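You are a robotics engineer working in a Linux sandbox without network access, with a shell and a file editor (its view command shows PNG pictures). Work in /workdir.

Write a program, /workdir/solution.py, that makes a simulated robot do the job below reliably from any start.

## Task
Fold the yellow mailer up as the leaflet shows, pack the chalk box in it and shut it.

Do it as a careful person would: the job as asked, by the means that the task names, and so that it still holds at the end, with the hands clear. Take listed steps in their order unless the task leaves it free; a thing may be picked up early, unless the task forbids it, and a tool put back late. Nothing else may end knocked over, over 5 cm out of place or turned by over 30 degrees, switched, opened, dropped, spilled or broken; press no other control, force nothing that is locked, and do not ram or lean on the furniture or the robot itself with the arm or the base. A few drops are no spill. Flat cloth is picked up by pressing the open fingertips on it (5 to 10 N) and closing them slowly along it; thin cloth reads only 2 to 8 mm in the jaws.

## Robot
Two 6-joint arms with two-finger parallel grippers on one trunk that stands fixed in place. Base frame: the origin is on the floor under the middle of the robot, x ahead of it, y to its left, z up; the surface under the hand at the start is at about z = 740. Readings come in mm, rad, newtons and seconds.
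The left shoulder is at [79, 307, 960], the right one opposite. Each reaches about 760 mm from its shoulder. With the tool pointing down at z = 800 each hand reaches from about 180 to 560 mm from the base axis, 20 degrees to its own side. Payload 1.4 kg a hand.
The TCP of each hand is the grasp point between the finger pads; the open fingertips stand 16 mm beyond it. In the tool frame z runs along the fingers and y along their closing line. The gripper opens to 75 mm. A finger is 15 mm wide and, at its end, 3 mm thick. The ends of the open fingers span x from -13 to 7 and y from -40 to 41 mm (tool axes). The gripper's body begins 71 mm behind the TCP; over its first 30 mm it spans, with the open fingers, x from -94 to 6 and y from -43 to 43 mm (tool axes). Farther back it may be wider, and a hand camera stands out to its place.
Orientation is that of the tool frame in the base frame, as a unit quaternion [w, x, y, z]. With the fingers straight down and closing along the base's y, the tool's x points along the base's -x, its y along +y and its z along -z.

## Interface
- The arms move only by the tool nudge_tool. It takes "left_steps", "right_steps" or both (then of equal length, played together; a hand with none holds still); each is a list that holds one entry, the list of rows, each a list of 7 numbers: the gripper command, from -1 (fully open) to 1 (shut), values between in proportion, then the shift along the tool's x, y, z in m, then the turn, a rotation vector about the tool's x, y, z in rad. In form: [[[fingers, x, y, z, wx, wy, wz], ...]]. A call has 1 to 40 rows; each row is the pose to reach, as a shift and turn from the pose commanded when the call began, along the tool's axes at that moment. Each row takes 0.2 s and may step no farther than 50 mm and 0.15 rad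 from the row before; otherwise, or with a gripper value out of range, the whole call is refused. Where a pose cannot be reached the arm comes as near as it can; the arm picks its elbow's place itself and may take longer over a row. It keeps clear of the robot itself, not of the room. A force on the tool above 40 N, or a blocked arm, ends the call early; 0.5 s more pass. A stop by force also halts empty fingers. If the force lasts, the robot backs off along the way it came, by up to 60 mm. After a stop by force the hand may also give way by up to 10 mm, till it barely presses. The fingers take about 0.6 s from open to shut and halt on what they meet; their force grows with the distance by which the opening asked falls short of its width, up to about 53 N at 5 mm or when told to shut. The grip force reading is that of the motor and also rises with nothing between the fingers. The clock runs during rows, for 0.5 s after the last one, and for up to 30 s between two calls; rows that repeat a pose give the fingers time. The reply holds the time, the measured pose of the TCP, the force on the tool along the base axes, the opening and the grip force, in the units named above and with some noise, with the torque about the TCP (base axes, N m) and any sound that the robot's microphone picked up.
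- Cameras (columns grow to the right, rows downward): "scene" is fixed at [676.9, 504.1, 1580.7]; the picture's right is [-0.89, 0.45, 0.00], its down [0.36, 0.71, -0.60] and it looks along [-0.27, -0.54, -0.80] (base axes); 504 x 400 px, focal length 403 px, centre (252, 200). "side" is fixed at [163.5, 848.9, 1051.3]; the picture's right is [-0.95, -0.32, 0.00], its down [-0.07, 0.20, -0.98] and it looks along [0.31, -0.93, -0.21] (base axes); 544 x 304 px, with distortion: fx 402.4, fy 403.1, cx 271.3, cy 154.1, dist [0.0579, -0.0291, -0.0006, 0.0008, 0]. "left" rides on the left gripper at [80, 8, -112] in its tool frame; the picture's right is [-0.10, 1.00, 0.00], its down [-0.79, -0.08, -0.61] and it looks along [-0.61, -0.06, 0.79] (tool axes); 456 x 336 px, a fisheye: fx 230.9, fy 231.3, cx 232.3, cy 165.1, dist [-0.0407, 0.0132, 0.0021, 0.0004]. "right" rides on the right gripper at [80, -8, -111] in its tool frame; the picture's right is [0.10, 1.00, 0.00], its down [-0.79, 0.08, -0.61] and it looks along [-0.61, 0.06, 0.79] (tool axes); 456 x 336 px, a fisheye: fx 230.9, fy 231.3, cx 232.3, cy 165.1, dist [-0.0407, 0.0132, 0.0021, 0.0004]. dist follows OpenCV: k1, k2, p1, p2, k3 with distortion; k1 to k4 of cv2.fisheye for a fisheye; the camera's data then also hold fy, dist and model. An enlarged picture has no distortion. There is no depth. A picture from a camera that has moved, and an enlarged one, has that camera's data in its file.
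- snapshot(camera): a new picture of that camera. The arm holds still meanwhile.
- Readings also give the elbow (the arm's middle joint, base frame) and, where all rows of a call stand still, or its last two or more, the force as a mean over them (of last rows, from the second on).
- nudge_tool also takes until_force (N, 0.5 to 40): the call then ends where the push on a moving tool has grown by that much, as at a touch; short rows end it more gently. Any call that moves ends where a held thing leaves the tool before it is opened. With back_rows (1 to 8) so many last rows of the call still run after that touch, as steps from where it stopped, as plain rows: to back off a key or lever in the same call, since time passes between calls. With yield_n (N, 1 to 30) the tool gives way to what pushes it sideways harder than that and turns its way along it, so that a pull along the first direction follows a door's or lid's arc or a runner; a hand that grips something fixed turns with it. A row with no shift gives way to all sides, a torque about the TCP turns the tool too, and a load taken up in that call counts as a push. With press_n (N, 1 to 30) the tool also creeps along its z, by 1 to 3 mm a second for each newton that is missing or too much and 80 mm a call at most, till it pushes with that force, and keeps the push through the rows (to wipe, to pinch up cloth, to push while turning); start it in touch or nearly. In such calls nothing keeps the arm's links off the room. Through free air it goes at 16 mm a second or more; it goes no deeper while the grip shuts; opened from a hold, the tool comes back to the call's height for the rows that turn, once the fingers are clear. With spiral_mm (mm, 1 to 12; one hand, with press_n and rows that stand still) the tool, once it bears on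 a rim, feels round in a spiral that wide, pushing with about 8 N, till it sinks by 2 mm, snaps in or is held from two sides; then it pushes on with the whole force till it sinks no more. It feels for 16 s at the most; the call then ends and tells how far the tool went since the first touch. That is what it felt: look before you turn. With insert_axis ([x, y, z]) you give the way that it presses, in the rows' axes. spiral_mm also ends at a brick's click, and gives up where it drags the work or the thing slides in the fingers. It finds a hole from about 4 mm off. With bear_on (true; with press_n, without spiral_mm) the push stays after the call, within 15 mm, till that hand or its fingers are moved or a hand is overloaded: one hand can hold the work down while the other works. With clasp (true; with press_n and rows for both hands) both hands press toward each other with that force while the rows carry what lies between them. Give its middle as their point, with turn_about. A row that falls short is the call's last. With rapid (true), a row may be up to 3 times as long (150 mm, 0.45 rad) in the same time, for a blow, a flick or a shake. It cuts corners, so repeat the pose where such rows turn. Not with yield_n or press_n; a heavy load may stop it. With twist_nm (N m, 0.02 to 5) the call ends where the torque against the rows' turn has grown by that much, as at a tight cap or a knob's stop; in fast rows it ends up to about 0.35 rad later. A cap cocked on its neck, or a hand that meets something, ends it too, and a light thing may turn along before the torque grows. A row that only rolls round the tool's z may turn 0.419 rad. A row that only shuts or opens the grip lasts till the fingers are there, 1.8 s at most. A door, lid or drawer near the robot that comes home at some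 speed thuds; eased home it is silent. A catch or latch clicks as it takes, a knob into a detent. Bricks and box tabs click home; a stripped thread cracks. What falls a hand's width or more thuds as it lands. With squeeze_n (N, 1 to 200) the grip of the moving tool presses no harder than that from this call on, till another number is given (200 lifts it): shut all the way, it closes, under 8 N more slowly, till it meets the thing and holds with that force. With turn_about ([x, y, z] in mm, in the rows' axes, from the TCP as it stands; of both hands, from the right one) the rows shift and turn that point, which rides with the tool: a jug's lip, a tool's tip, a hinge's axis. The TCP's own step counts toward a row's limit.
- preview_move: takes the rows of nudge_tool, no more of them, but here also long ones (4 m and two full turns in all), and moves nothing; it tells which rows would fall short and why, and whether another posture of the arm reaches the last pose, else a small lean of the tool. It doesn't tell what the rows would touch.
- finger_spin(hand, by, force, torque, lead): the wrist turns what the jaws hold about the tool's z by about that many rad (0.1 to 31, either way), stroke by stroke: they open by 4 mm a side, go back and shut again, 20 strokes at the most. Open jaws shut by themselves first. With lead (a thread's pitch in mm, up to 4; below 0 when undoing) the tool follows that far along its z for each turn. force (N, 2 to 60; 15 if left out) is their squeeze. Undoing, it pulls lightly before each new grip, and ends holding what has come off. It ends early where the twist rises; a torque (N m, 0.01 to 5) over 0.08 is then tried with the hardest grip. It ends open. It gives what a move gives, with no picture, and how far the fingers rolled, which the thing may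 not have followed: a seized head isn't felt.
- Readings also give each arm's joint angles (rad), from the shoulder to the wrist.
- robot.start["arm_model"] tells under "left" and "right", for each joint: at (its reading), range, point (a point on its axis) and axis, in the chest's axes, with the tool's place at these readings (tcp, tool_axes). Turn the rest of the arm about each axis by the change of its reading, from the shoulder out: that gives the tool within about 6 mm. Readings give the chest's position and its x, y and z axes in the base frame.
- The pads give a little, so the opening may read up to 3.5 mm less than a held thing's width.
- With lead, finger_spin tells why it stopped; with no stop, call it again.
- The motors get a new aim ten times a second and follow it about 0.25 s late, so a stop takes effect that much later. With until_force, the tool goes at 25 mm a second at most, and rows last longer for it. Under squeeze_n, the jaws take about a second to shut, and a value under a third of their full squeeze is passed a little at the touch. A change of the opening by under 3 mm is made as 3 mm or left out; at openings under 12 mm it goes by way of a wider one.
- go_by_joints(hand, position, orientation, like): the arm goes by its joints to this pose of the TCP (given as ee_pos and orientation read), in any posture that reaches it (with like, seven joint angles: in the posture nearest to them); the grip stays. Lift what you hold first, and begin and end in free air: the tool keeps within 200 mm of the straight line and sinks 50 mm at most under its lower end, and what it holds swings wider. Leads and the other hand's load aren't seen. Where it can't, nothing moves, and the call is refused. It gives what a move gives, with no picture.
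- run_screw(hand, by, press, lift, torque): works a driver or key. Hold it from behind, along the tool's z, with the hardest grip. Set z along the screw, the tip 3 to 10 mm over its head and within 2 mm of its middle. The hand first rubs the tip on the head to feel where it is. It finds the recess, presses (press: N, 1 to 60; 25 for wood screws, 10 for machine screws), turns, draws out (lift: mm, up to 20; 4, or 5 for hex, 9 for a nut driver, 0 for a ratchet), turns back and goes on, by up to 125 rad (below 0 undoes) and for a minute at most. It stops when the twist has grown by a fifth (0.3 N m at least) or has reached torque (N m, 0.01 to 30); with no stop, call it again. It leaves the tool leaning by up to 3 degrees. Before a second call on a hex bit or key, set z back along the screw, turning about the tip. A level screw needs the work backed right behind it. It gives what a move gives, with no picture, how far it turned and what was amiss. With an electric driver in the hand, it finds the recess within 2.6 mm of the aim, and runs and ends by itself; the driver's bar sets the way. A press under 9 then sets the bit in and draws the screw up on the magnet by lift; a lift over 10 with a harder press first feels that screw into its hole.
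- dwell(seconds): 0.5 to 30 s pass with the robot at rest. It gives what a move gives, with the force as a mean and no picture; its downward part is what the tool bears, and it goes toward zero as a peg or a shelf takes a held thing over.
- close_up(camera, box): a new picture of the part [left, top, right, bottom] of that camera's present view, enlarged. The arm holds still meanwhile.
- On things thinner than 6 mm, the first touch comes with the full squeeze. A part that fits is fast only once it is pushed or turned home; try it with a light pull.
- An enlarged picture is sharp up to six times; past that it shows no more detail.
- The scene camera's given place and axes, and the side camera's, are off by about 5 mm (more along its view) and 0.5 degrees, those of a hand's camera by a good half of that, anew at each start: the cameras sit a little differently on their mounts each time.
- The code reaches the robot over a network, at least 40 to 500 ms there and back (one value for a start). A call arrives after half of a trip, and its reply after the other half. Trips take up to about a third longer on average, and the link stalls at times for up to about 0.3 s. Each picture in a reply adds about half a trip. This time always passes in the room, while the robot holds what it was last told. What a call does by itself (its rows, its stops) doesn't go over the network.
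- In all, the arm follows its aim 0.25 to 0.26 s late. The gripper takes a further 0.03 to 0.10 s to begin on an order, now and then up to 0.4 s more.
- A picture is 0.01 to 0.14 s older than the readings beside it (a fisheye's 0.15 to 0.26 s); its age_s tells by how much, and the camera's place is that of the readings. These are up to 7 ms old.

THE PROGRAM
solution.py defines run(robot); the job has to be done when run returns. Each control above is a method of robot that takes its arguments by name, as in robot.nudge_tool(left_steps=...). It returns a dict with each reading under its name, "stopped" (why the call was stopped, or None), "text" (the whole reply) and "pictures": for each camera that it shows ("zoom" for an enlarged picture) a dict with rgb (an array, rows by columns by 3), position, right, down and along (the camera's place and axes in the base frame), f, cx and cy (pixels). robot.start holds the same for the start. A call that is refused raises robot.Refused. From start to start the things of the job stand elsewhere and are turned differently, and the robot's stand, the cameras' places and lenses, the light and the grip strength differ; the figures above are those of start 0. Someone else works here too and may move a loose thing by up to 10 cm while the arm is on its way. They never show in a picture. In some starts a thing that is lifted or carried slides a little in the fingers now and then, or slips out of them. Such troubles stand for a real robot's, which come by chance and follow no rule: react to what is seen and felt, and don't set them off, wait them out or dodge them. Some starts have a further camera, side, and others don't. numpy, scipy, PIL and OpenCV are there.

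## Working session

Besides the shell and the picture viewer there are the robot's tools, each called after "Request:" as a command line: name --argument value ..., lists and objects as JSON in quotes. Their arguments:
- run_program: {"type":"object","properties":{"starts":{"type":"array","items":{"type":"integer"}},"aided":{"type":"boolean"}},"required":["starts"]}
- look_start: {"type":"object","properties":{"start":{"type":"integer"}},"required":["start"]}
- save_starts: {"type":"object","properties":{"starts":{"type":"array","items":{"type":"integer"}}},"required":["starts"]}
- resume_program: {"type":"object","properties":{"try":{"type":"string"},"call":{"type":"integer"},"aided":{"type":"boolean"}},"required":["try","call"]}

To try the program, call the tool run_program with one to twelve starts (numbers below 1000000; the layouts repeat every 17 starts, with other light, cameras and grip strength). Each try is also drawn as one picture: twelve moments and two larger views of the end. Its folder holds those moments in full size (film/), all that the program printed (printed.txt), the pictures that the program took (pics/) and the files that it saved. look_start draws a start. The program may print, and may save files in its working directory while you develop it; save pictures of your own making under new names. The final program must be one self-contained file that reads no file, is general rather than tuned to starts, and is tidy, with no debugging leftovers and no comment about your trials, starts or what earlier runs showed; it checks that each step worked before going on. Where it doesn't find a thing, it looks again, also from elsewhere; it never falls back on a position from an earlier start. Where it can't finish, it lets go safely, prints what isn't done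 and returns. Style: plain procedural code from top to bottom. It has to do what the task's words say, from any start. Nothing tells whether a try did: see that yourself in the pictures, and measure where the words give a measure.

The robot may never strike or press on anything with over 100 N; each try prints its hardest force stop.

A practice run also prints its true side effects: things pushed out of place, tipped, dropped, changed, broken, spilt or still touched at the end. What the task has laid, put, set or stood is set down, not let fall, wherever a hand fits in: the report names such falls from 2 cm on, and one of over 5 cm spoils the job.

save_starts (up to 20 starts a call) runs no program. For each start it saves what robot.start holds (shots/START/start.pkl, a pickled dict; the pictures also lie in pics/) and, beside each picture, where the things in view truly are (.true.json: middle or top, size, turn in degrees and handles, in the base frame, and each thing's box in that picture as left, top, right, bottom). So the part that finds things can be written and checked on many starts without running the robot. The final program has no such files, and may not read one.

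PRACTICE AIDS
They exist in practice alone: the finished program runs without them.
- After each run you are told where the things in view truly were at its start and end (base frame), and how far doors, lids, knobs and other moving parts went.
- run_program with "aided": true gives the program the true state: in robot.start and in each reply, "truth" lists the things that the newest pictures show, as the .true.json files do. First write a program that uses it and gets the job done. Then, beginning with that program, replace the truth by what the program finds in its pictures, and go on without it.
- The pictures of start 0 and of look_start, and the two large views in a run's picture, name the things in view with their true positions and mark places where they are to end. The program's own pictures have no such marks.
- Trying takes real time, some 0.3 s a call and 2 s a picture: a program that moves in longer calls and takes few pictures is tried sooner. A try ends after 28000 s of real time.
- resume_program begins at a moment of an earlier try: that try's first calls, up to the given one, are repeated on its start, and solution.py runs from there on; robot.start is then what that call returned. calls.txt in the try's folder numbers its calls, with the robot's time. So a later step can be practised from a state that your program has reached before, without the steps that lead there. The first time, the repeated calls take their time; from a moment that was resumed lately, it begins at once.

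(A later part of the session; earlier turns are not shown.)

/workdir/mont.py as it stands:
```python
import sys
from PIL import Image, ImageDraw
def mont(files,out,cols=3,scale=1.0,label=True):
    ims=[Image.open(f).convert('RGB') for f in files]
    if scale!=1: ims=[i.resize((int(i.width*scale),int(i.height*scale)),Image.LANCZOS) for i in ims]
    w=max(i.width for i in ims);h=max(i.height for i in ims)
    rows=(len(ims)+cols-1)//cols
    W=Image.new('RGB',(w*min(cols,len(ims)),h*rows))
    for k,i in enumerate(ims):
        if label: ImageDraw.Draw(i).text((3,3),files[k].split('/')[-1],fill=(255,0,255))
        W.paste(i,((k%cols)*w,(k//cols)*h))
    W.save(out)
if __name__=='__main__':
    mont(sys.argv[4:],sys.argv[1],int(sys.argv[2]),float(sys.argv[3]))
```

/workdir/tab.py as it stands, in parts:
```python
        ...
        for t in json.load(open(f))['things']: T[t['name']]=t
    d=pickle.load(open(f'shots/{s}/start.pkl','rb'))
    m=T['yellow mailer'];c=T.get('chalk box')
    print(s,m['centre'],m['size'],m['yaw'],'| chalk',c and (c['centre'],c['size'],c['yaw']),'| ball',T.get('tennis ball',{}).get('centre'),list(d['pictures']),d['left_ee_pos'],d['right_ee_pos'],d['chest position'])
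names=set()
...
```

View /workdir/pics/m1.png

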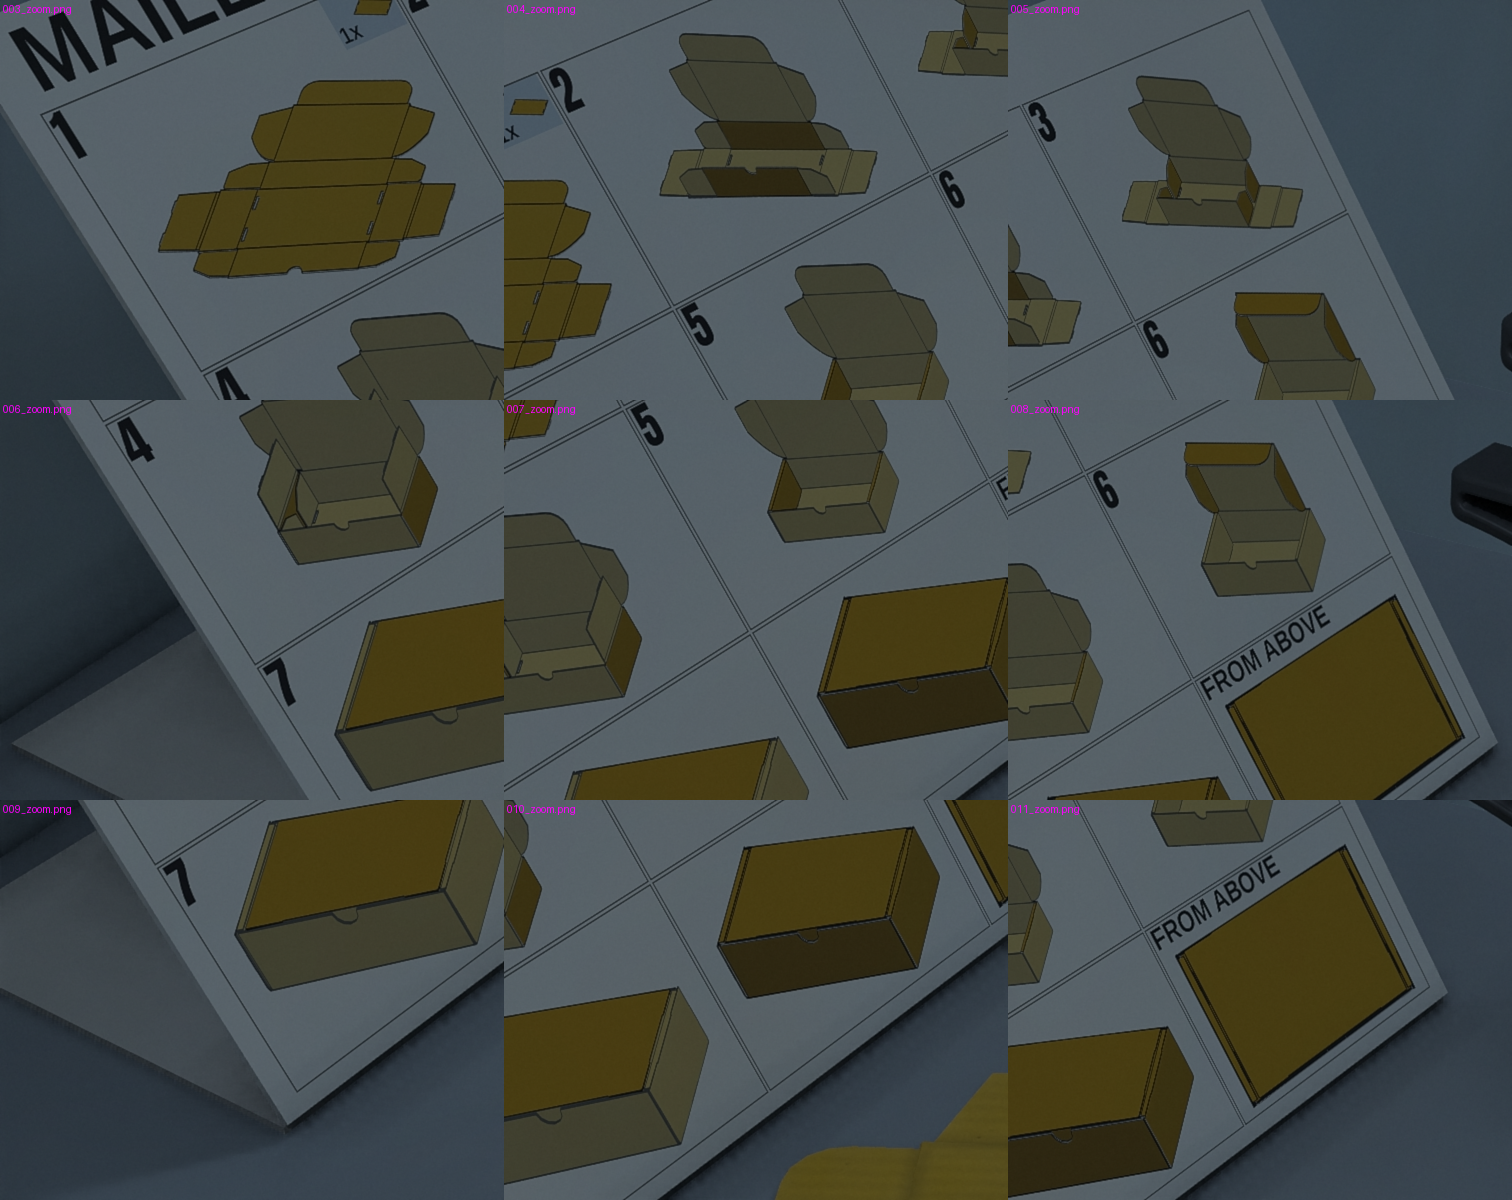

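View /workdir/pics/m2.png

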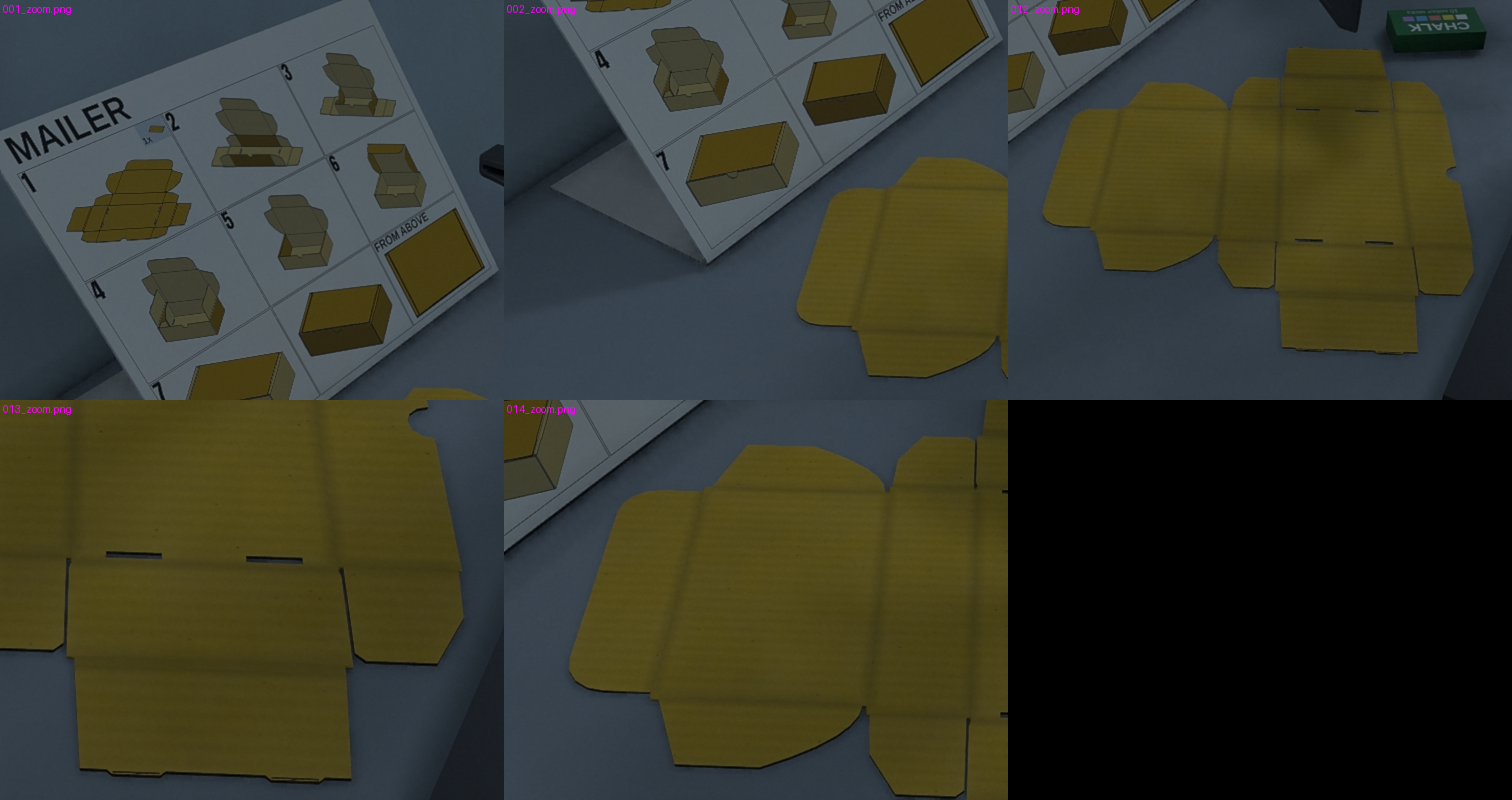

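```bash
cd /workdir; cat > geo.py <<'E'
import json,glob,pickle,numpy as np,collections
np.set_printoptions(precision=1,suppress=True)
acc=collections.defaultdict(lambda:collections.defaultdict(list))
for s in range(17):
    T={}
    for f in glob.glob(f'shots/{s}/pics/*.true.json'):
        for t in json.load(open(f))['things']: T[t['name']]=t
    m=T['yellow mailer'];c=np.array(m['centre']);a=np.radians(m['yaw']+90)
    R=np.array([[np.cos(a),-np.sin(a),0],[np.sin(a),np.cos(a),0],[0,0,1]])
    c0=np.array([c[0],c[1],740])
    for n,t in T.items():
        if not n.startswith('yellow'): continue
        for k in ('centre','pivot','top'):
            if k in t: acc[n][k].append(R.T@(np.array(t[k])-c0))
        if 'axis' in t: acc[n]['axis'].append(R.T@np.array(t['axis']))
        if 'handles' in t: acc[n]['handle'].append(R.T@(np.array(t['handles'][0])-c0))
        if 'shut_open' in t: acc[n]['so'].append(t['shut_open'])
for n in sorted(acc):
    print(n,{k:(np.mean(v,0).round(1).tolist(),len(v)) for k,v in acc[n].items()})
E
python3 geo.py
cat > top.py <<'E'
import pickle,numpy as np,cv2
def project(cam,P):
    d=P-cam['position'];x=d@cam['right'];y=d@cam['down'];z=d@cam['along']
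    f=cam['f'];fy=cam.get('fy',f);m=cam.get('model')
    if m=='fisheye':
        r=np.hypot(x,y)+1e-9;th=np.arctan2(r,z);k=cam['dist']
        td=th*(1+k[0]*th**2+k[1]*th**4+k[2]*th**6+k[3]*th**8)
        return np.stack([cam['cx']+f*td*x/r,cam['cy']+fy*td*y/r],-1),th<1.15
    a=x/z;b=y/z;ok=(z>0)
    if m=='radial':
        k=cam['dist'];r2=a*a+b*b;g=1+k[0]*r2+k[1]*r2**2+k[4]*r2**3;ok&=r2<1
        a,b=a*g+2*k[2]*a*b+k[3]*(r2+2*a*a),b*g+k[2]*(r2+2*b*b)+2*k[3]*a*b
    return np.stack([cam['cx']+f*a,cam['cy']+fy*b],-1),ok
if __name__=='__main__':
  for name,rng in (('a',range(9)),('b',range(9,17))):
    W=np.zeros((3*400,3*500,3),np.uint8)
    for i,s in enumerate(rng):
        d=pickle.load(open(f'shots/{s}/start.pkl','rb'))
        X,Y=np.meshgrid(950-np.arange(400)*2.4,650-np.arange(500)*2.4,indexing='ij')
        P=np.stack([X,Y,X*0+740],-1)
        out=np.zeros((400,500,3),np.uint8)
        for c in ('left','right','scene'):
            cam=d['pictures'][c];uv,ok=project(cam,P)
            h,w=cam['rgb'].shape[:2]
            ok&=(uv[...,0]>0)&(uv[...,0]<w)&(uv[...,1]>0)&(uv[...,1]<h)
            im=cv2.remap(cam['rgb'],uv[...,0].astype('f4'),uv[...,1].astype('f4'),cv2.INTER_LINEAR)
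            if c=='scene': out[ok]=im[ok]
        for x in range(0,1000,200): cv2.line(out,(0,int((950-x)/2.4)),(500,int((950-x)/2.4)),(255,0,0),1)
        for y in range(-400,601,200): cv2.line(out,(int((650-y)/2.4),0),(int((650-y)/2.4),400),(255,0,0) if y else (0,255,255),1)
        cv2.putText(out,str(s),(5,20),0,.7,(255,255,255),2)
        W[(i//3)*400:(i//3+1)*400,(i%3)*500:(i%3+1)*500]=out
    cv2.imwrite(f'pics/top_{name}.png',W[...,::-1])
E
python3 top.py
```

```text
yellow mailer {'centre': ([0.0, 0.0, 1.0], 17)}
yellow mailer back wall {'centre': ([82.0, -0.1, 1.0], 17), 'pivot': ([56.0, -0.1, 1.0], 17), 'axis': ([0.0, -1.0, 0.0], 17), 'so': ([90.0, 0.0], 17)}
yellow mailer front wall {'centre': ([-81.7, 0.1, 1.0], 14), 'pivot': ([-56.1, 0.2, 1.0], 14), 'axis': ([0.0, 1.0, 0.0], 14), 'so': ([90.0, 0.0], 14)}
yellow mailer inside {'top': ([3.9, 0.1, 2.0], 17)}
yellow mailer left back ear {'centre': ([80.3, 117.7, 1.0], 16), 'pivot': ([82.4, 93.3, 1.0], 16), 'axis': ([1.0, -0.0, 0.0], 16), 'handle': ([76.4, 137.3, 1.0], 16), 'so': ([90.0, 0.0], 16)}
yellow mailer left front ear {'centre': ([-80.4, 117.9, 1.0], 16), 'pivot': ([-82.4, 93.3, 1.0], 16), 'axis': ([1.0, -0.0, 0.0], 16), 'handle': ([-76.5, 137.4, 1.0], 16), 'so': ([90.0, 0.0], 16)}
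yellow mailer left inner wall {'centre': ([-0.0, 178.0, 1.0], 17), 'pivot': ([-0.1, 152.6, 1.0], 17), 'axis': ([1.0, 0.0, 0.0], 17), 'handle': ([-0.0, 196.0, 1.0], 17), 'so': ([90.0, 0.0], 17)}
yellow mailer left lid wing {'centre': ([164.9, 106.6, 1.0], 13), 'pivot': ([162.1, 87.3, 1.0], 13), 'axis': ([1.0, -0.0, 0.0], 13), 'handle': ([177.3, 123.4, 1.0], 13), 'so': ([90.0, 0.0], 13)}
yellow mailer left outer wall {'centre': ([0.1, 121.9, 1.0], 16), 'pivot': ([0.1, 95.7, 1.0], 16), 'axis': ([1.0, -0.0, 0.0], 16), 'so': ([90.0, 0.0], 16)}
yellow mailer left wall top {'centre': ([0.0, 150.3, 1.0], 16), 'pivot': ([0.1, 147.8, 1.0], 16), 'axis': ([1.0, -0.0, 0.0], 16), 'so': ([90.0, 0.0], 16)}
yellow mailer lid {'centre': ([162.8, -0.1, 1.0], 14), 'pivot': ([107.9, 0.1, 1.0], 14), 'axis': ([0.0, -1.0, 0.0], 14), 'so': ([90.0, 0.0], 14)}
yellow mailer right back ear {'centre': ([80.5, -117.7, 1.0], 16), 'pivot': ([82.6, -93.4, 1.0], 16), 'axis': ([-1.0, -0.0, 0.0], 16), 'handle': ([76.5, -137.5, 1.0], 16), 'so': ([90.0, 0.0], 16)}
yellow mailer right front ear {'centre': ([-80.5, -117.8, 1.0], 13), 'pivot': ([-82.6, -93.5, 1.0], 13), 'axis': ([-1.0, -0.0, 0.0], 13), 'handle': ([-76.7, -137.5, 1.0], 13), 'so': ([90.0, 0.0], 13)}
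yellow mailer right inner wall {'centre': ([0.2, -178.2, 1.0], 8), 'pivot': ([0.1, -152.6, 1.0], 8), 'axis': ([-1.0, -0.0, 0.0], 8), 'handle': ([-0.1, -196.2, 1.0], 8), 'so': ([90.0, 0.0], 8)}
yellow mailer right lid wing {'centre': ([164.7, -107.4, 1.0], 5), 'pivot': ([161.6, -88.3, 1.0], 5), 'axis': ([-1.0, 0.0, 0.0], 5), 'handle': ([176.6, -124.2, 1.0], 5), 'so': ([90.0, 0.0], 5)}
yellow mailer right outer wall {'centre': ([-0.1, -122.0, 1.0], 17), 'pivot': ([-0.1, -95.8, 1.0], 17), 'axis': ([-1.0, -0.0, 0.0], 17), 'so': ([90.0, 0.0], 17)}
yellow mailer right wall top {'centre': ([-0.0, -150.3, 1.0], 13), 'pivot': ([0.1, -147.8, 1.0], 13), 'axis': ([-1.0, -0.0, 0.0], 13), 'so': ([90.0, 0.0], 13)}
yellow mailer tuck flap {'centre': ([240.8, -1.0, 1.0], 4), 'pivot': ([217.8, -0.8, 1.0], 4), 'axis': ([-0.0, -1.0, 0.0], 4), 'handle': ([255.8, -0.7, 1.0], 4), 'so': ([90.0, 0.0], 4)}
```

View /workdir/pics/top_a.png

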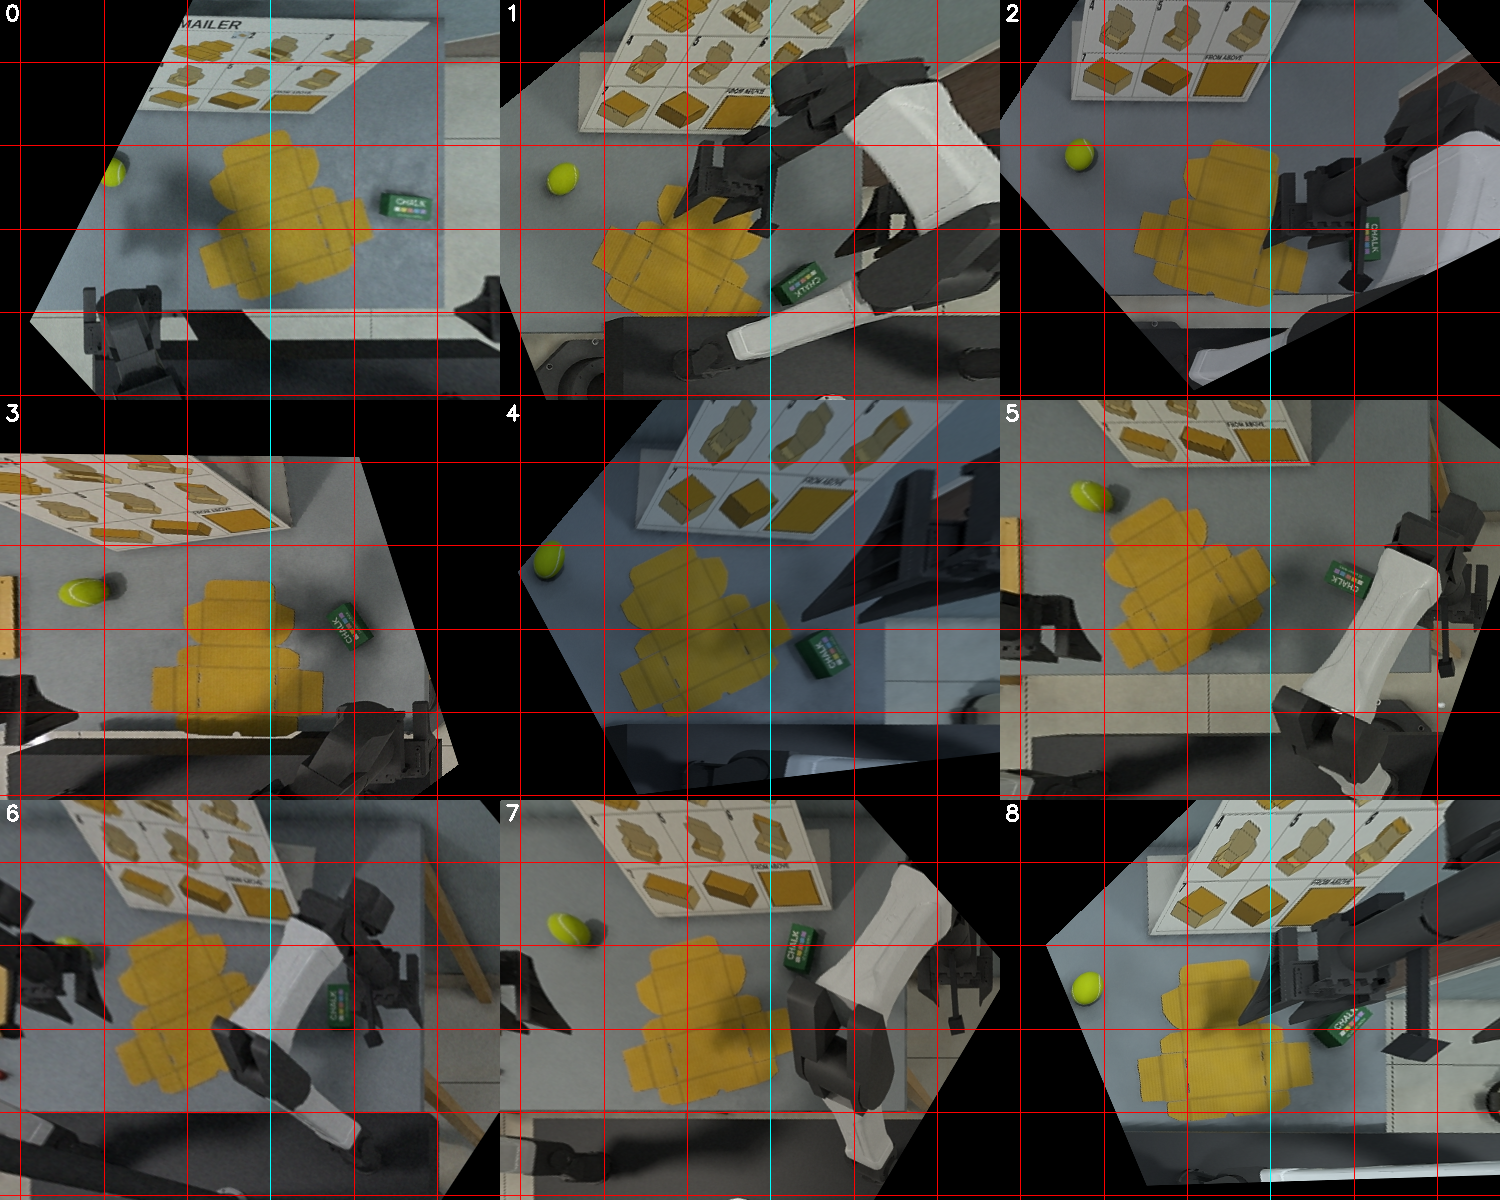

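View /workdir/pics/top_b.png

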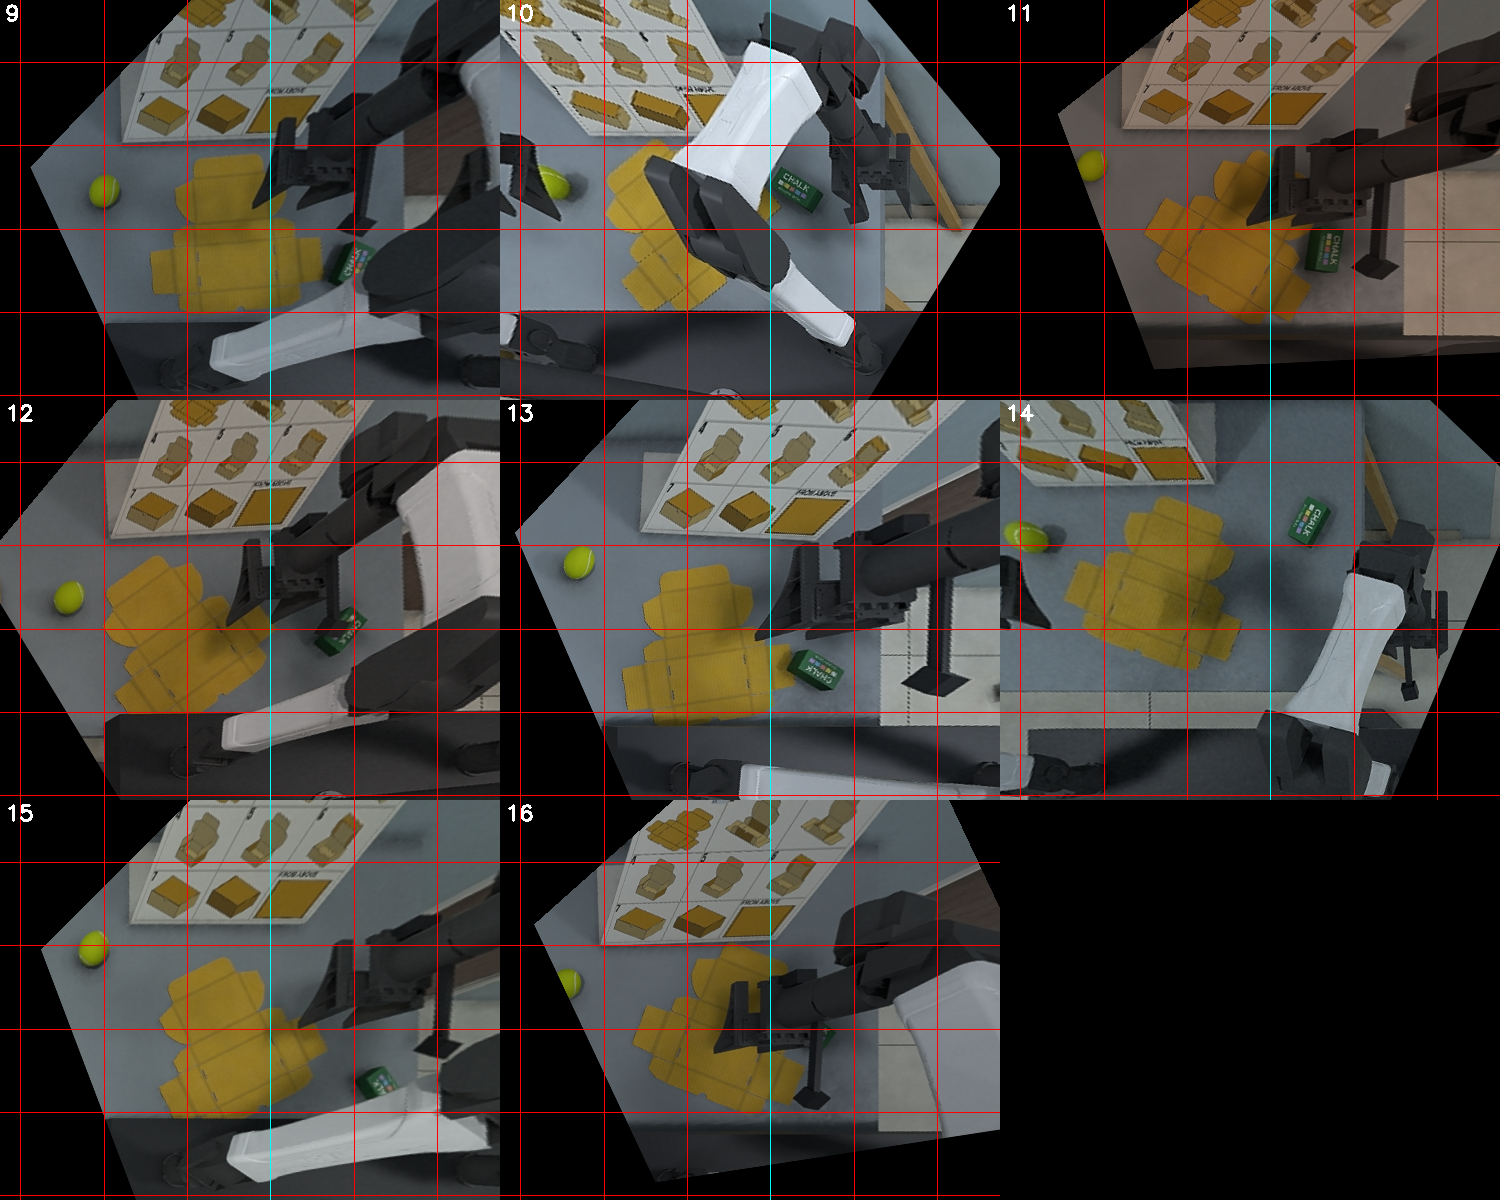

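```bash
cd /workdir; cat > solution.py <<'E'
import numpy as np, pickle
from scipy.spatial.transform import Rotation as Rot
def q2R(q): return Rot.from_quat([q[1],q[2],q[3],q[0]]).as_matrix()
DOWN=np.diag([-1.,1,-1])
def Rz(d): return Rot.from_euler('z',d,degrees=True).as_matrix()
def run(robot):
    st=robot.start
    cmd={h:(np.array(st[h+'_ee_pos']),q2R(st[h+'_orientation'])) for h in ('left','right')}
    def go(h,p,R,g):
        p0,R0=cmd[h];p=np.array(p,float)
        d=R0.T@(p-p0);w=Rot.from_matrix(R0.T@R).as_rotvec()
        n=int(max(np.linalg.norm(d)/30,np.linalg.norm(w)/0.12,1))+1
        rows=[[g,*(d*k/n/1000),*(w*k/n)] for k in list(range(1,n+1))+[n]*3]
        r=robot.nudge_tool(**{h+'_steps':[[list(map(float,x)) for x in rows]]})
        cmd[h]=(p,R)
        print('GO',h,p,'\n',r['text'],list(r['pictures']),[k for k in r])
        return r
    def shot():
        cam=st['pictures']['side'];d=np.array([300,480,975])-cam['position']
        u=cam['cx']+cam['f']*(d@cam['right'])/(d@cam['along']);v=cam['cy']+cam['f']*(d@cam['down'])/(d@cam['along'])
        robot.close_up(camera='side',box=[int(u-165),int(max(0,v-92)),int(u+165),int(max(0,v-92)+184)])
    go('left',[300,480,920],DOWN,-1);shot()
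    go('left',[300,480,920],DOWN,1);shot();robot.snapshot(camera='left')
    go('left',[300,480,920],Rz(18)@DOWN,1);shot()
    go('left',[300,480,920],Rz(-72)@DOWN,1);shot()
    go('left',[300,480,920],Rz(-72)@DOWN,-1);shot()
    go('left',[300,480,920],Rz(108)@DOWN,-1);shot()
    go('left',[300,480,920],Rz(108)@DOWN,1);shot()
    go('left',[300,480,920],Rz(60)@DOWN,-1);shot()
    print(robot.preview_move(left_steps=[[[0,0.5,0,0,0,0,0]]]))
E
```

```text
(no output)
```

Request:
run_program --starts '[0]' --aided true

```text
start 0: the program ran to its end; ended at 18 s after 18 calls; force stops 0; side effects: none; picture: runs/003_start0/film.png
truly, at the start (base frame, mm): yellow mailer middle [360.0, -37.0, 741.0], turned -73.0 degrees; chalk box middle [449.0, -312.0, 752.0], turned -96.0 degrees; yellow mailer inside top [363.0, -36.0, 742.0], turned -73.0 degrees; yellow mailer right front ear middle [318.0, -173.0, 741.0], turned to -0.0 degrees (shut 90.0, open 0.0); bed knob middle [284.0, 565.0, 753.0], turned 90.0 degrees; yellow mailer right inner wall middle [413.0, -207.0, 741.0], turned to 0.0 degrees (shut 90.0, open 0.0); yellow mailer right wall top middle [404.0, -180.0, 741.0], turned to 0.0 degrees (shut 90.0, open 0.0); yellow mailer right outer wall middle [396.0, -153.0, 741.0], turned to 0.0 degrees (shut 90.0, open 0.0); bed knob middle [324.0, 615.0, 753.0], turned 90.0 degrees; yellow mailer front wall middle [282.0, -61.0, 741.0], turned to 0.0 degrees (shut 90.0, open 0.0); tennis ball middle [537.0, 387.0, 773.0], turned 82.0 degrees; yellow mailer right back ear middle [471.0, -125.0, 741.0], turned to 0.0 degrees (shut 90.0, open 0.0); crown board middle [474.0, 575.0, 744.0], turned -89.0 degrees; shelf divider middle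 [314.0, 690.0, 767.0], turned -85.0 degrees; yellow mailer back wall middle [438.0, -12.0, 741.0], turned to -0.0 degrees (shut 90.0, open 0.0); yellow mailer left inner wall middle [307.0, 133.0, 741.0], turned to 0.0 degrees (shut 90.0, open 0.0)
truly, at the end (base frame, mm): yellow mailer middle [360.0, -37.0, 741.0], turned -73.0 degrees; chalk box middle [449.0, -312.0, 752.0], turned -96.0 degrees; yellow mailer inside top [363.0, -36.0, 742.0], turned -73.0 degrees; bed knob middle [284.0, 565.0, 753.0], turned 90.0 degrees; bed knob middle [324.0, 615.0, 753.0], turned 90.0 degrees; yellow mailer right front ear middle [318.0, -173.0, 741.0], turned to -0.0 degrees (shut 90.0, open 0.0); yellow mailer right inner wall middle [413.0, -207.0, 741.0], turned to 0.0 degrees (shut 90.0, open 0.0); yellow mailer right wall top middle [404.0, -180.0, 741.0], turned to 0.0 degrees (shut 90.0, open 0.0); shelf divider middle [314.0, 690.0, 767.0], turned -85.0 degrees; yellow mailer right outer wall middle [396.0, -153.0, 741.0], turned to 0.0 degrees (shut 90.0, open 0.0); crown board middle [474.0, 575.0, 744.0], turned -89.0 degrees; yellow mailer front wall middle [282.0, -61.0, 741.0], turned to 0.0 degrees (shut 90.0, open 0.0); tennis ball middle [537.0, 387.0, 773.0], turned 82.0 degrees; yellow mailer right back ear middle [471.0, -125.0, 741.0], turned to 0.0 degrees (shut 90.0, open 0.0); toy shelf board middle [479.0, 655.0, 748.0], turned -92.0 degrees; yellow mailer back wall middle [438.0, -12.0, 741.0], turned to -0.0 degrees (shut 90.0, open 0.0)
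truly, parts that move: yellow mailer right front ear turns from 90 (shut) to 0 (open) degrees: -0 at the start, -0 to -0 on the way, -0 at the end; yellow mailer right inner wall turns from 90 (shut) to 0 (open) degrees: 0 at the start, 0 to 0 on the way, 0 at the end; yellow mailer right wall top turns from 90 (shut) to 0 (open) degrees: 0 at the start, 0 to 0 on the way, 0 at the end; yellow mailer right outer wall turns from 90 (shut) to 0 (open) degrees: 0 at the start, 0 to 0 on the way, 0 at the end; yellow mailer front wall turns from 90 (shut) to 0 (open) degrees: 0 at the start, 0 to 0 on the way, 0 at the end; yellow mailer right back ear turns from 90 (shut) to 0 (open) degrees: 0 at the start, 0 to 0 on the way, 0 at the end; yellow mailer back wall turns from 90 (shut) to 0 (open) degrees: -0 at the start, -0 to -0 on the way, -0 at the end; yellow mailer left inner wall turns from 90 (shut) to 0 (open) degrees: 0 at the start, 0 to 0 on the way, 0 at the end
size': [100.0, 52.0, 24.0], 'yaw': -96.0, 'tilt': 0, 'foot_top_z': [740.0, 764.0]}, {'name': 'yellow mailer inside', 'top': [363.0, -36.0, 742.0], 'size': [152.0, 86.0], 'yaw': -73.0}, {'name': 'bed knob', 'centre': [284.0, 565.0, 753.0], 'size': [26.0, 26.0, 25.0], 'yaw': 90.0, 'tilt': 0, 'foot_top_z': [740.0, 765.0]}, {'name': 'bed knob', 'centre': [324.0, 615.0, 753.0], 'size': [26.0, 26.0, 25.0], 'yaw': 90.0, 'tilt': 0, 'foot_top_z': [740.0, 765.0]}, {'name': 'yellow mailer right front ear', 'centre': [318.0, -173.0, 741.0], 'handles': [[327.0, -191.0, 741.0]], 'moves': 'turns', 'axis': [-0.95, -0.3, 0.0], 'pivot': [309.0, -151.0, 741.0], 'now': -0.0, 'shut_open': [90.0, 0.0]}, {'name': 'yellow mailer right inner wall', 'centre': [413.0, -207.0, 741.0], 'handles': [[418.0, -224.0, 741.0]], 'moves':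 'turns', 'axis': [-0.95, -0.3, 0.0], 'pivot': [405.0, -183.0, 741.0], 'now': 0.0, 'shut_open': [90.0, 0.0]}, {'name': 'yellow mailer right wall top', 'centre': [404.0, -180.0, 741.0], 'moves': 'turns', 'axis': [-0.95, -0.3, 0.0], 'pivot': [404.0, -178.0, 741.0], 'now': 0.0, 'shut_open': [90.0, 0.0]}, {'name': 'shelf divider', 'centre': [314.0, 690.0, 767.0], 'size': [44.0, 10.0, 54.0], 'yaw': -85.0, 'tilt': 0, 'foot_top_z': [740.0, 793.0]}, {'name': 'yellow mailer right outer wall', 'centre': [396.0, -153.0, 741.0], 'moves': 'turns', 'axis': [-0.95, -0.3, 0.0], 'pivot': [388.0, -128.0, 741.0], 'now': 0.0, 'shut_open': [90.0, 0.0]}, {'name': 'crown board', 'centre': [474.0, 575.0, 744.0], 'size': [48.0, 196.0, 9.0], 'yaw': -89.0, 'tilt': 0, 'foot_top_z': [740.0, 749.0]}, {'name': 'yellow mailer front wall', 'centre': [282.0, -61.0, 741.0], 'moves': 'turns', 'axis': [-0.3, 0.95, 0.0], 'pivot': [306.0, -53.0, 741.0], 'now': 0.0, 'shut_open': [90.0, 0.0]}, {'name': 'tennis ball', 'centre': [537.0, 387.0, 773.0], 'size': [66.0, 66.0, 66.0], 'yaw': 82.0, 'tilt': 0, 'foot_top_z': [740.0, 806.0]}, {'name': 'yellow mailer right back ear', 'centre': [471.0, -125.0, 741.0], 'handles': [[474.0, -145.0, 741.0]], 'moves': 'turns', 'axis': [-0.95, -0.3, 0.0], 'pivot': [466.0, -101.0, 741.0], 'now': 0.0, 'shut_open': [90.0, 0.0]}, {'name': 'toy shelf board', 'centre': [479.0, 655.0, 748.0], 'size': [48.0, 154.0, 16.0], 'yaw': -92.0, 'tilt': 0, 'foot_top_z': [740.0, 756.0]}, {'name': 'yellow mailer back wall', 'centre': [438.0, -12.0, 741.0], 'moves': 'turns', 'axis': [0.3, -0.95, 0.0], 'pivot': [413.0, -20.0, 741.0], 'now': -0.0, 'shut_open': [90.0, 0.0]}], 'pictures': {}}
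```

```bash
cd /workdir; d=$(ls -d runs/* | tail -1); ls $d/pics | grep png | tr '\n' ' '; cat $d/calls.txt; head -60 $d/printed.txt | cut -c1-600; grep -E "GO|left_ee_pos:|left_orient|left_open|left_ft" $d/printed.txt | cut -c1-100| tail -35; tail -3 $d/printed.txt | cut -c1-900
```

```text
000_left.png 000_right.png 000_scene.png 000_side.png 002_zoom.png 004_zoom.png 005_left.png 008_zoom.png 010_zoom.png 013_zoom.png 015_zoom.png 017_zoom.png 019_zoom.png 1 1.8 s nudge_tool
2 1.9 s close_up
3 4.2 s nudge_tool
4 4.4 s close_up
5 4.5 s snapshot
6 6.5 s nudge_tool
7 6.6 s close_up
8 10.7 s nudge_tool
9 10.8 s close_up
10 13.3 s nudge_tool
11 13.4 s close_up
12 14.7 s nudge_tool
13 14.8 s close_up
14 16.9 s nudge_tool
15 17.0 s close_up
16 17.9 s nudge_tool
17 18.0 s close_up
18 18.2 s preview_move
GO left [300. 480. 920.] 
 clock: 1.8
left_ee_pos: [298.3, 480.2, 920.4]
left_orientation: [0.0, -0.003, 1.0, 0.001]
left_ft_force: [-1.3, -1.4, -0.4]
left_mean force: [-2.2, -1.4, -0.81]
left_torque: [0.02, 0.0, 0.01]
left_opening: 75.1
left_grip_force: 0.0
left_joint angles: [-0.567, 0.262, 0.0, 1.765, 1.114, 1.573, -0.562]
left_elbow: [135.0, 348.0, 1214.9]
right_ee_pos: [325.2, -224.0, 982.7]
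right_orientation: [0.0, 0.001, 1.0, 0.002]
right_ft_force: [0.4, 0.4, -0.2]
right_mean force: [-0.09, -0.55, -0.09]
right_torque: [0.03, -0.02, -0.01]
right_opening: 75.1
right_grip_force: 0.1
right_joint angles: [0.237, 0.175, 0.0, 1.625, 1.34, 1.567, 0.241]
right_elbow: [124.3, -284.1, 1220.1]
left joints allow a turn about the tool's z of: [1.396, -2.793]
chest position: [0.1, 0.1, 960.1]
chest axes: [[1.0, 0.0, 0.0], [0.0, 1.0, 0.0], [0.0, 0.0, 1.0]] [] ['stopped', 'text', 'clock', 'left_ee_pos', 'left_orientation', 'left_ft_force', 'left_mean force', 'left_torque', 'left_opening', 'left_grip_force', 'left_joint angles', 'left_elbow', 'right_ee_pos', 'right_orientation', 'right_ft_force', 'right_mean force', 'right_torque', 'right_opening', 'right_grip_force', 'right_joint angles', 'right_elbow', "left joints allow a turn about the tool's z of", 'chest position', 'chest axes', 'truth', 'pictures']
GO left [300. 480. 920.] 
 clock: 4.2
left_ee_pos: [298.8, 480.2, 920.3]
left_orientation: [0.0, -0.001, 1.0, 0.002]
left_ft_force: [-1.7, -0.1, -0.1]
left_mean force: [-0.52, -0.05, 0.16]
left_torque: [-0.04, 0.04, -0.03]
left_opening: 0.0
left_grip_force: 41.3
left_joint angles: [-0.565, 0.262, 0.0, 1.765, 1.112, 1.573, -0.564]
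left_elbow: [135.0, 347.1, 1214.9]
right_ee_pos: [325.2, -224.0, 982.7]
right_orientation: [0.0, 0.001, 1.0, 0.002]
right_ft_force: [1.1, -0.3, -0.3]
right_mean force: [-0.05, -0.28, -0.16]
right_torque: [0.0, 0.01, 0.01]
right_opening: 75.1
right_grip_force: 0.0
right_joint angles: [0.237, 0.175, 0.0, 1.625, 1.34, 1.567, 0.241]
right_elbow: [124.3, -284.1, 1220.1]
left joints allow a turn about the tool's z of: [1.396, -2.793]
chest position: [0.1, 0.1, 960.1]
chest axes: [[1.0, 0.0, 0.0], [0.0, 1.0, 0.0], [0.0, 0.0, 1.0]] [] ['stopped', 'text', 'clock', 'left_ee_pos', 'left_orientation', 'left_ft_force', 'left_mean force', 'left_torque', 'left_opening', 'left_grip_force', 'left_joint angles', 'left_elbow', 'right_ee_pos', 'right_orientation', 'right_ft_force', 'right_mean force', 'right_torque', 'right_opening', 'right_grip_force', 'right_joint angles', 'right_elbow', "left joints allow a turn about the tool's z of", 'chest position', 'chest axes', 'truth', 'pictures']
GO left [300. 480. 920.] 
 clock: 6.5
left_ee_pos: [299.3, 479.8, 920.6]
left_orientation: [0.0, -0.155, 0.988, 0.002]
left_ft_force: [-0.6, -0.9, -0.6]
left_mean force: [-2.3, -2.09, -0.51]
left_torque: [-0.03, 0.0, 0.01]
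left_opening: 0.0
left_grip_force: 40.7
left_joint angles: [-0.6, 0.284, 0.0, 1.737, 1.117, 1.573, -0.29]
left_elbow: [136.9, 353.0, 1212.9]
right_ee_pos: [325.2, -224.0, 982.7]
right_orientation: [0.0, 0.001, 1.0, 0.002]
right_ft_force: [0.1, -0.3, -0.7]
left_ee_pos: [299.3, 479.8, 920.6]
left_orientation: [0.0, -0.155, 0.988, 0.002]
left_ft_force: [-0.6, -0.9, -0.6]
left_opening: 0.0
chest axes: [[1.0, 0.0, 0.0], [0.0, 1.0, 0.0], [0.0, 0.0, 1.0]] [] ['stopped', 'text', 'clock', 'lef
GO left [300. 480. 920.] 
left_ee_pos: [300.6, 480.4, 919.9]
left_orientation: [-0.002, 0.586, 0.81, -0.003]
left_ft_force: [0.5, 0.4, -0.5]
left_opening: 0.0
chest axes: [[1.0, 0.0, 0.0], [0.0, 1.0, 0.0], [0.0, 0.0, 1.0]] [] ['stopped', 'text', 'clock', 'lef
GO left [300. 480. 920.] 
left_ee_pos: [299.6, 479.7, 920.1]
left_orientation: [-0.002, 0.587, 0.81, -0.002]
left_ft_force: [0.3, 0.2, -0.1]
left_opening: 75.1
chest axes: [[1.0, 0.0, 0.0], [0.0, 1.0, 0.0], [0.0, 0.0, 1.0]] [] ['stopped', 'text', 'clock', 'lef
GO left [300. 480. 920.] 
left_ee_pos: [299.2, 479.0, 919.4]
left_orientation: [-0.001, 0.698, 0.716, -0.001]
left_ft_force: [-3.7, -2.7, -1.4]
left_opening: 75.1
chest axes: [[1.0, 0.0, 0.0], [0.0, 1.0, 0.0], [0.0, 0.0, 1.0]] [] ['stopped', 'text', 'clock', 'lef
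GO left [300. 480. 920.] 
left_ee_pos: [299.7, 478.7, 919.6]
left_orientation: [-0.001, 0.698, 0.716, -0.002]
left_ft_force: [-0.6, -2.1, -0.5]
left_opening: 0.0
chest axes: [[1.0, 0.0, 0.0], [0.0, 1.0, 0.0], [0.0, 0.0, 1.0]] [] ['stopped', 'text', 'clock', 'lef
GO left [300. 480. 920.] 
left_ee_pos: [299.5, 478.9, 919.1]
left_orientation: [-0.001, 0.698, 0.716, -0.001]
left_ft_force: [-0.9, -1.8, -0.1]
left_opening: 75.1
chest axes: [[1.0, 0.0, 0.0], [0.0, 1.0, 0.0], [0.0, 0.0, 1.0]] [] ['stopped', 'text', 'clock', 'lef
chest position: [0.1, 0.1, 960.1]
chest axes: [[1.0, 0.0, 0.0], [0.0, 1.0, 0.0], [0.0, 0.0, 1.0]] [] ['stopped', 'text', 'clock', 'left_ee_pos', 'left_orientation', 'left_ft_force', 'left_torque', 'left_opening', 'left_grip_force', 'left_joint angles', 'left_elbow', 'left hand out of reach, approached as far as the arm can', 'right_ee_pos', 'right_orientation', 'right_ft_force', 'right_torque', 'right_opening', 'right_grip_force', 'right_joint angles', 'right_elbow', "left joints allow a turn about the tool's z of", 'chest position', 'chest axes', 'truth', 'pictures']
{'stopped': None, 'text': 'left hand would fall short: row 1 (row 1: joint 6 at its end (1 is at the shoulder); short by 498.0 mm and 0.0 rad; no clear posture reaches the last pose from here)', 'left hand would fall short': 'row 1 (row 1: joint 6 at its end (1 is at the shoulder); short by 498.0 mm and 0.0 rad; no clear posture reaches the last pose from here)', 'truth': [{'name': 'yellow mailer', 'centre': [360.0, -37.0, 741.0], 'size': [191.0, 112.0, 2.0], 'yaw': -73.0, 'tilt': 0, 'foot_top_z': [740.0, 742.0]}, {'name': 'chalk box', 'centre': [449.0, -312.0, 752.0], 'size': [100.0, 52.0, 24.0], 'yaw': -96.0, 'tilt': 0, 'foot_top_z': [740.0, 764.0]}, {'name': 'yellow mailer inside', 'top':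 [363.0, -36.0, 742.0], 'size': [152.0, 86.0], 'yaw': -73.0}, {'name': 'bed knob', 'centre': [284.0, 565.0, 753.0], 'size': [26.0, 26.0, 25.0], 'yaw': 90.0, 'tilt': 0, 'foot_top_z': [740.0, 765.0]}, {
```

```bash
cd /workdir; d=runs/003_start0; python3 mont.py pics/m1.png 3 1 $d/pics/0*_zoom.png $d/pics/005_left.png
```

```text
(no output)
```

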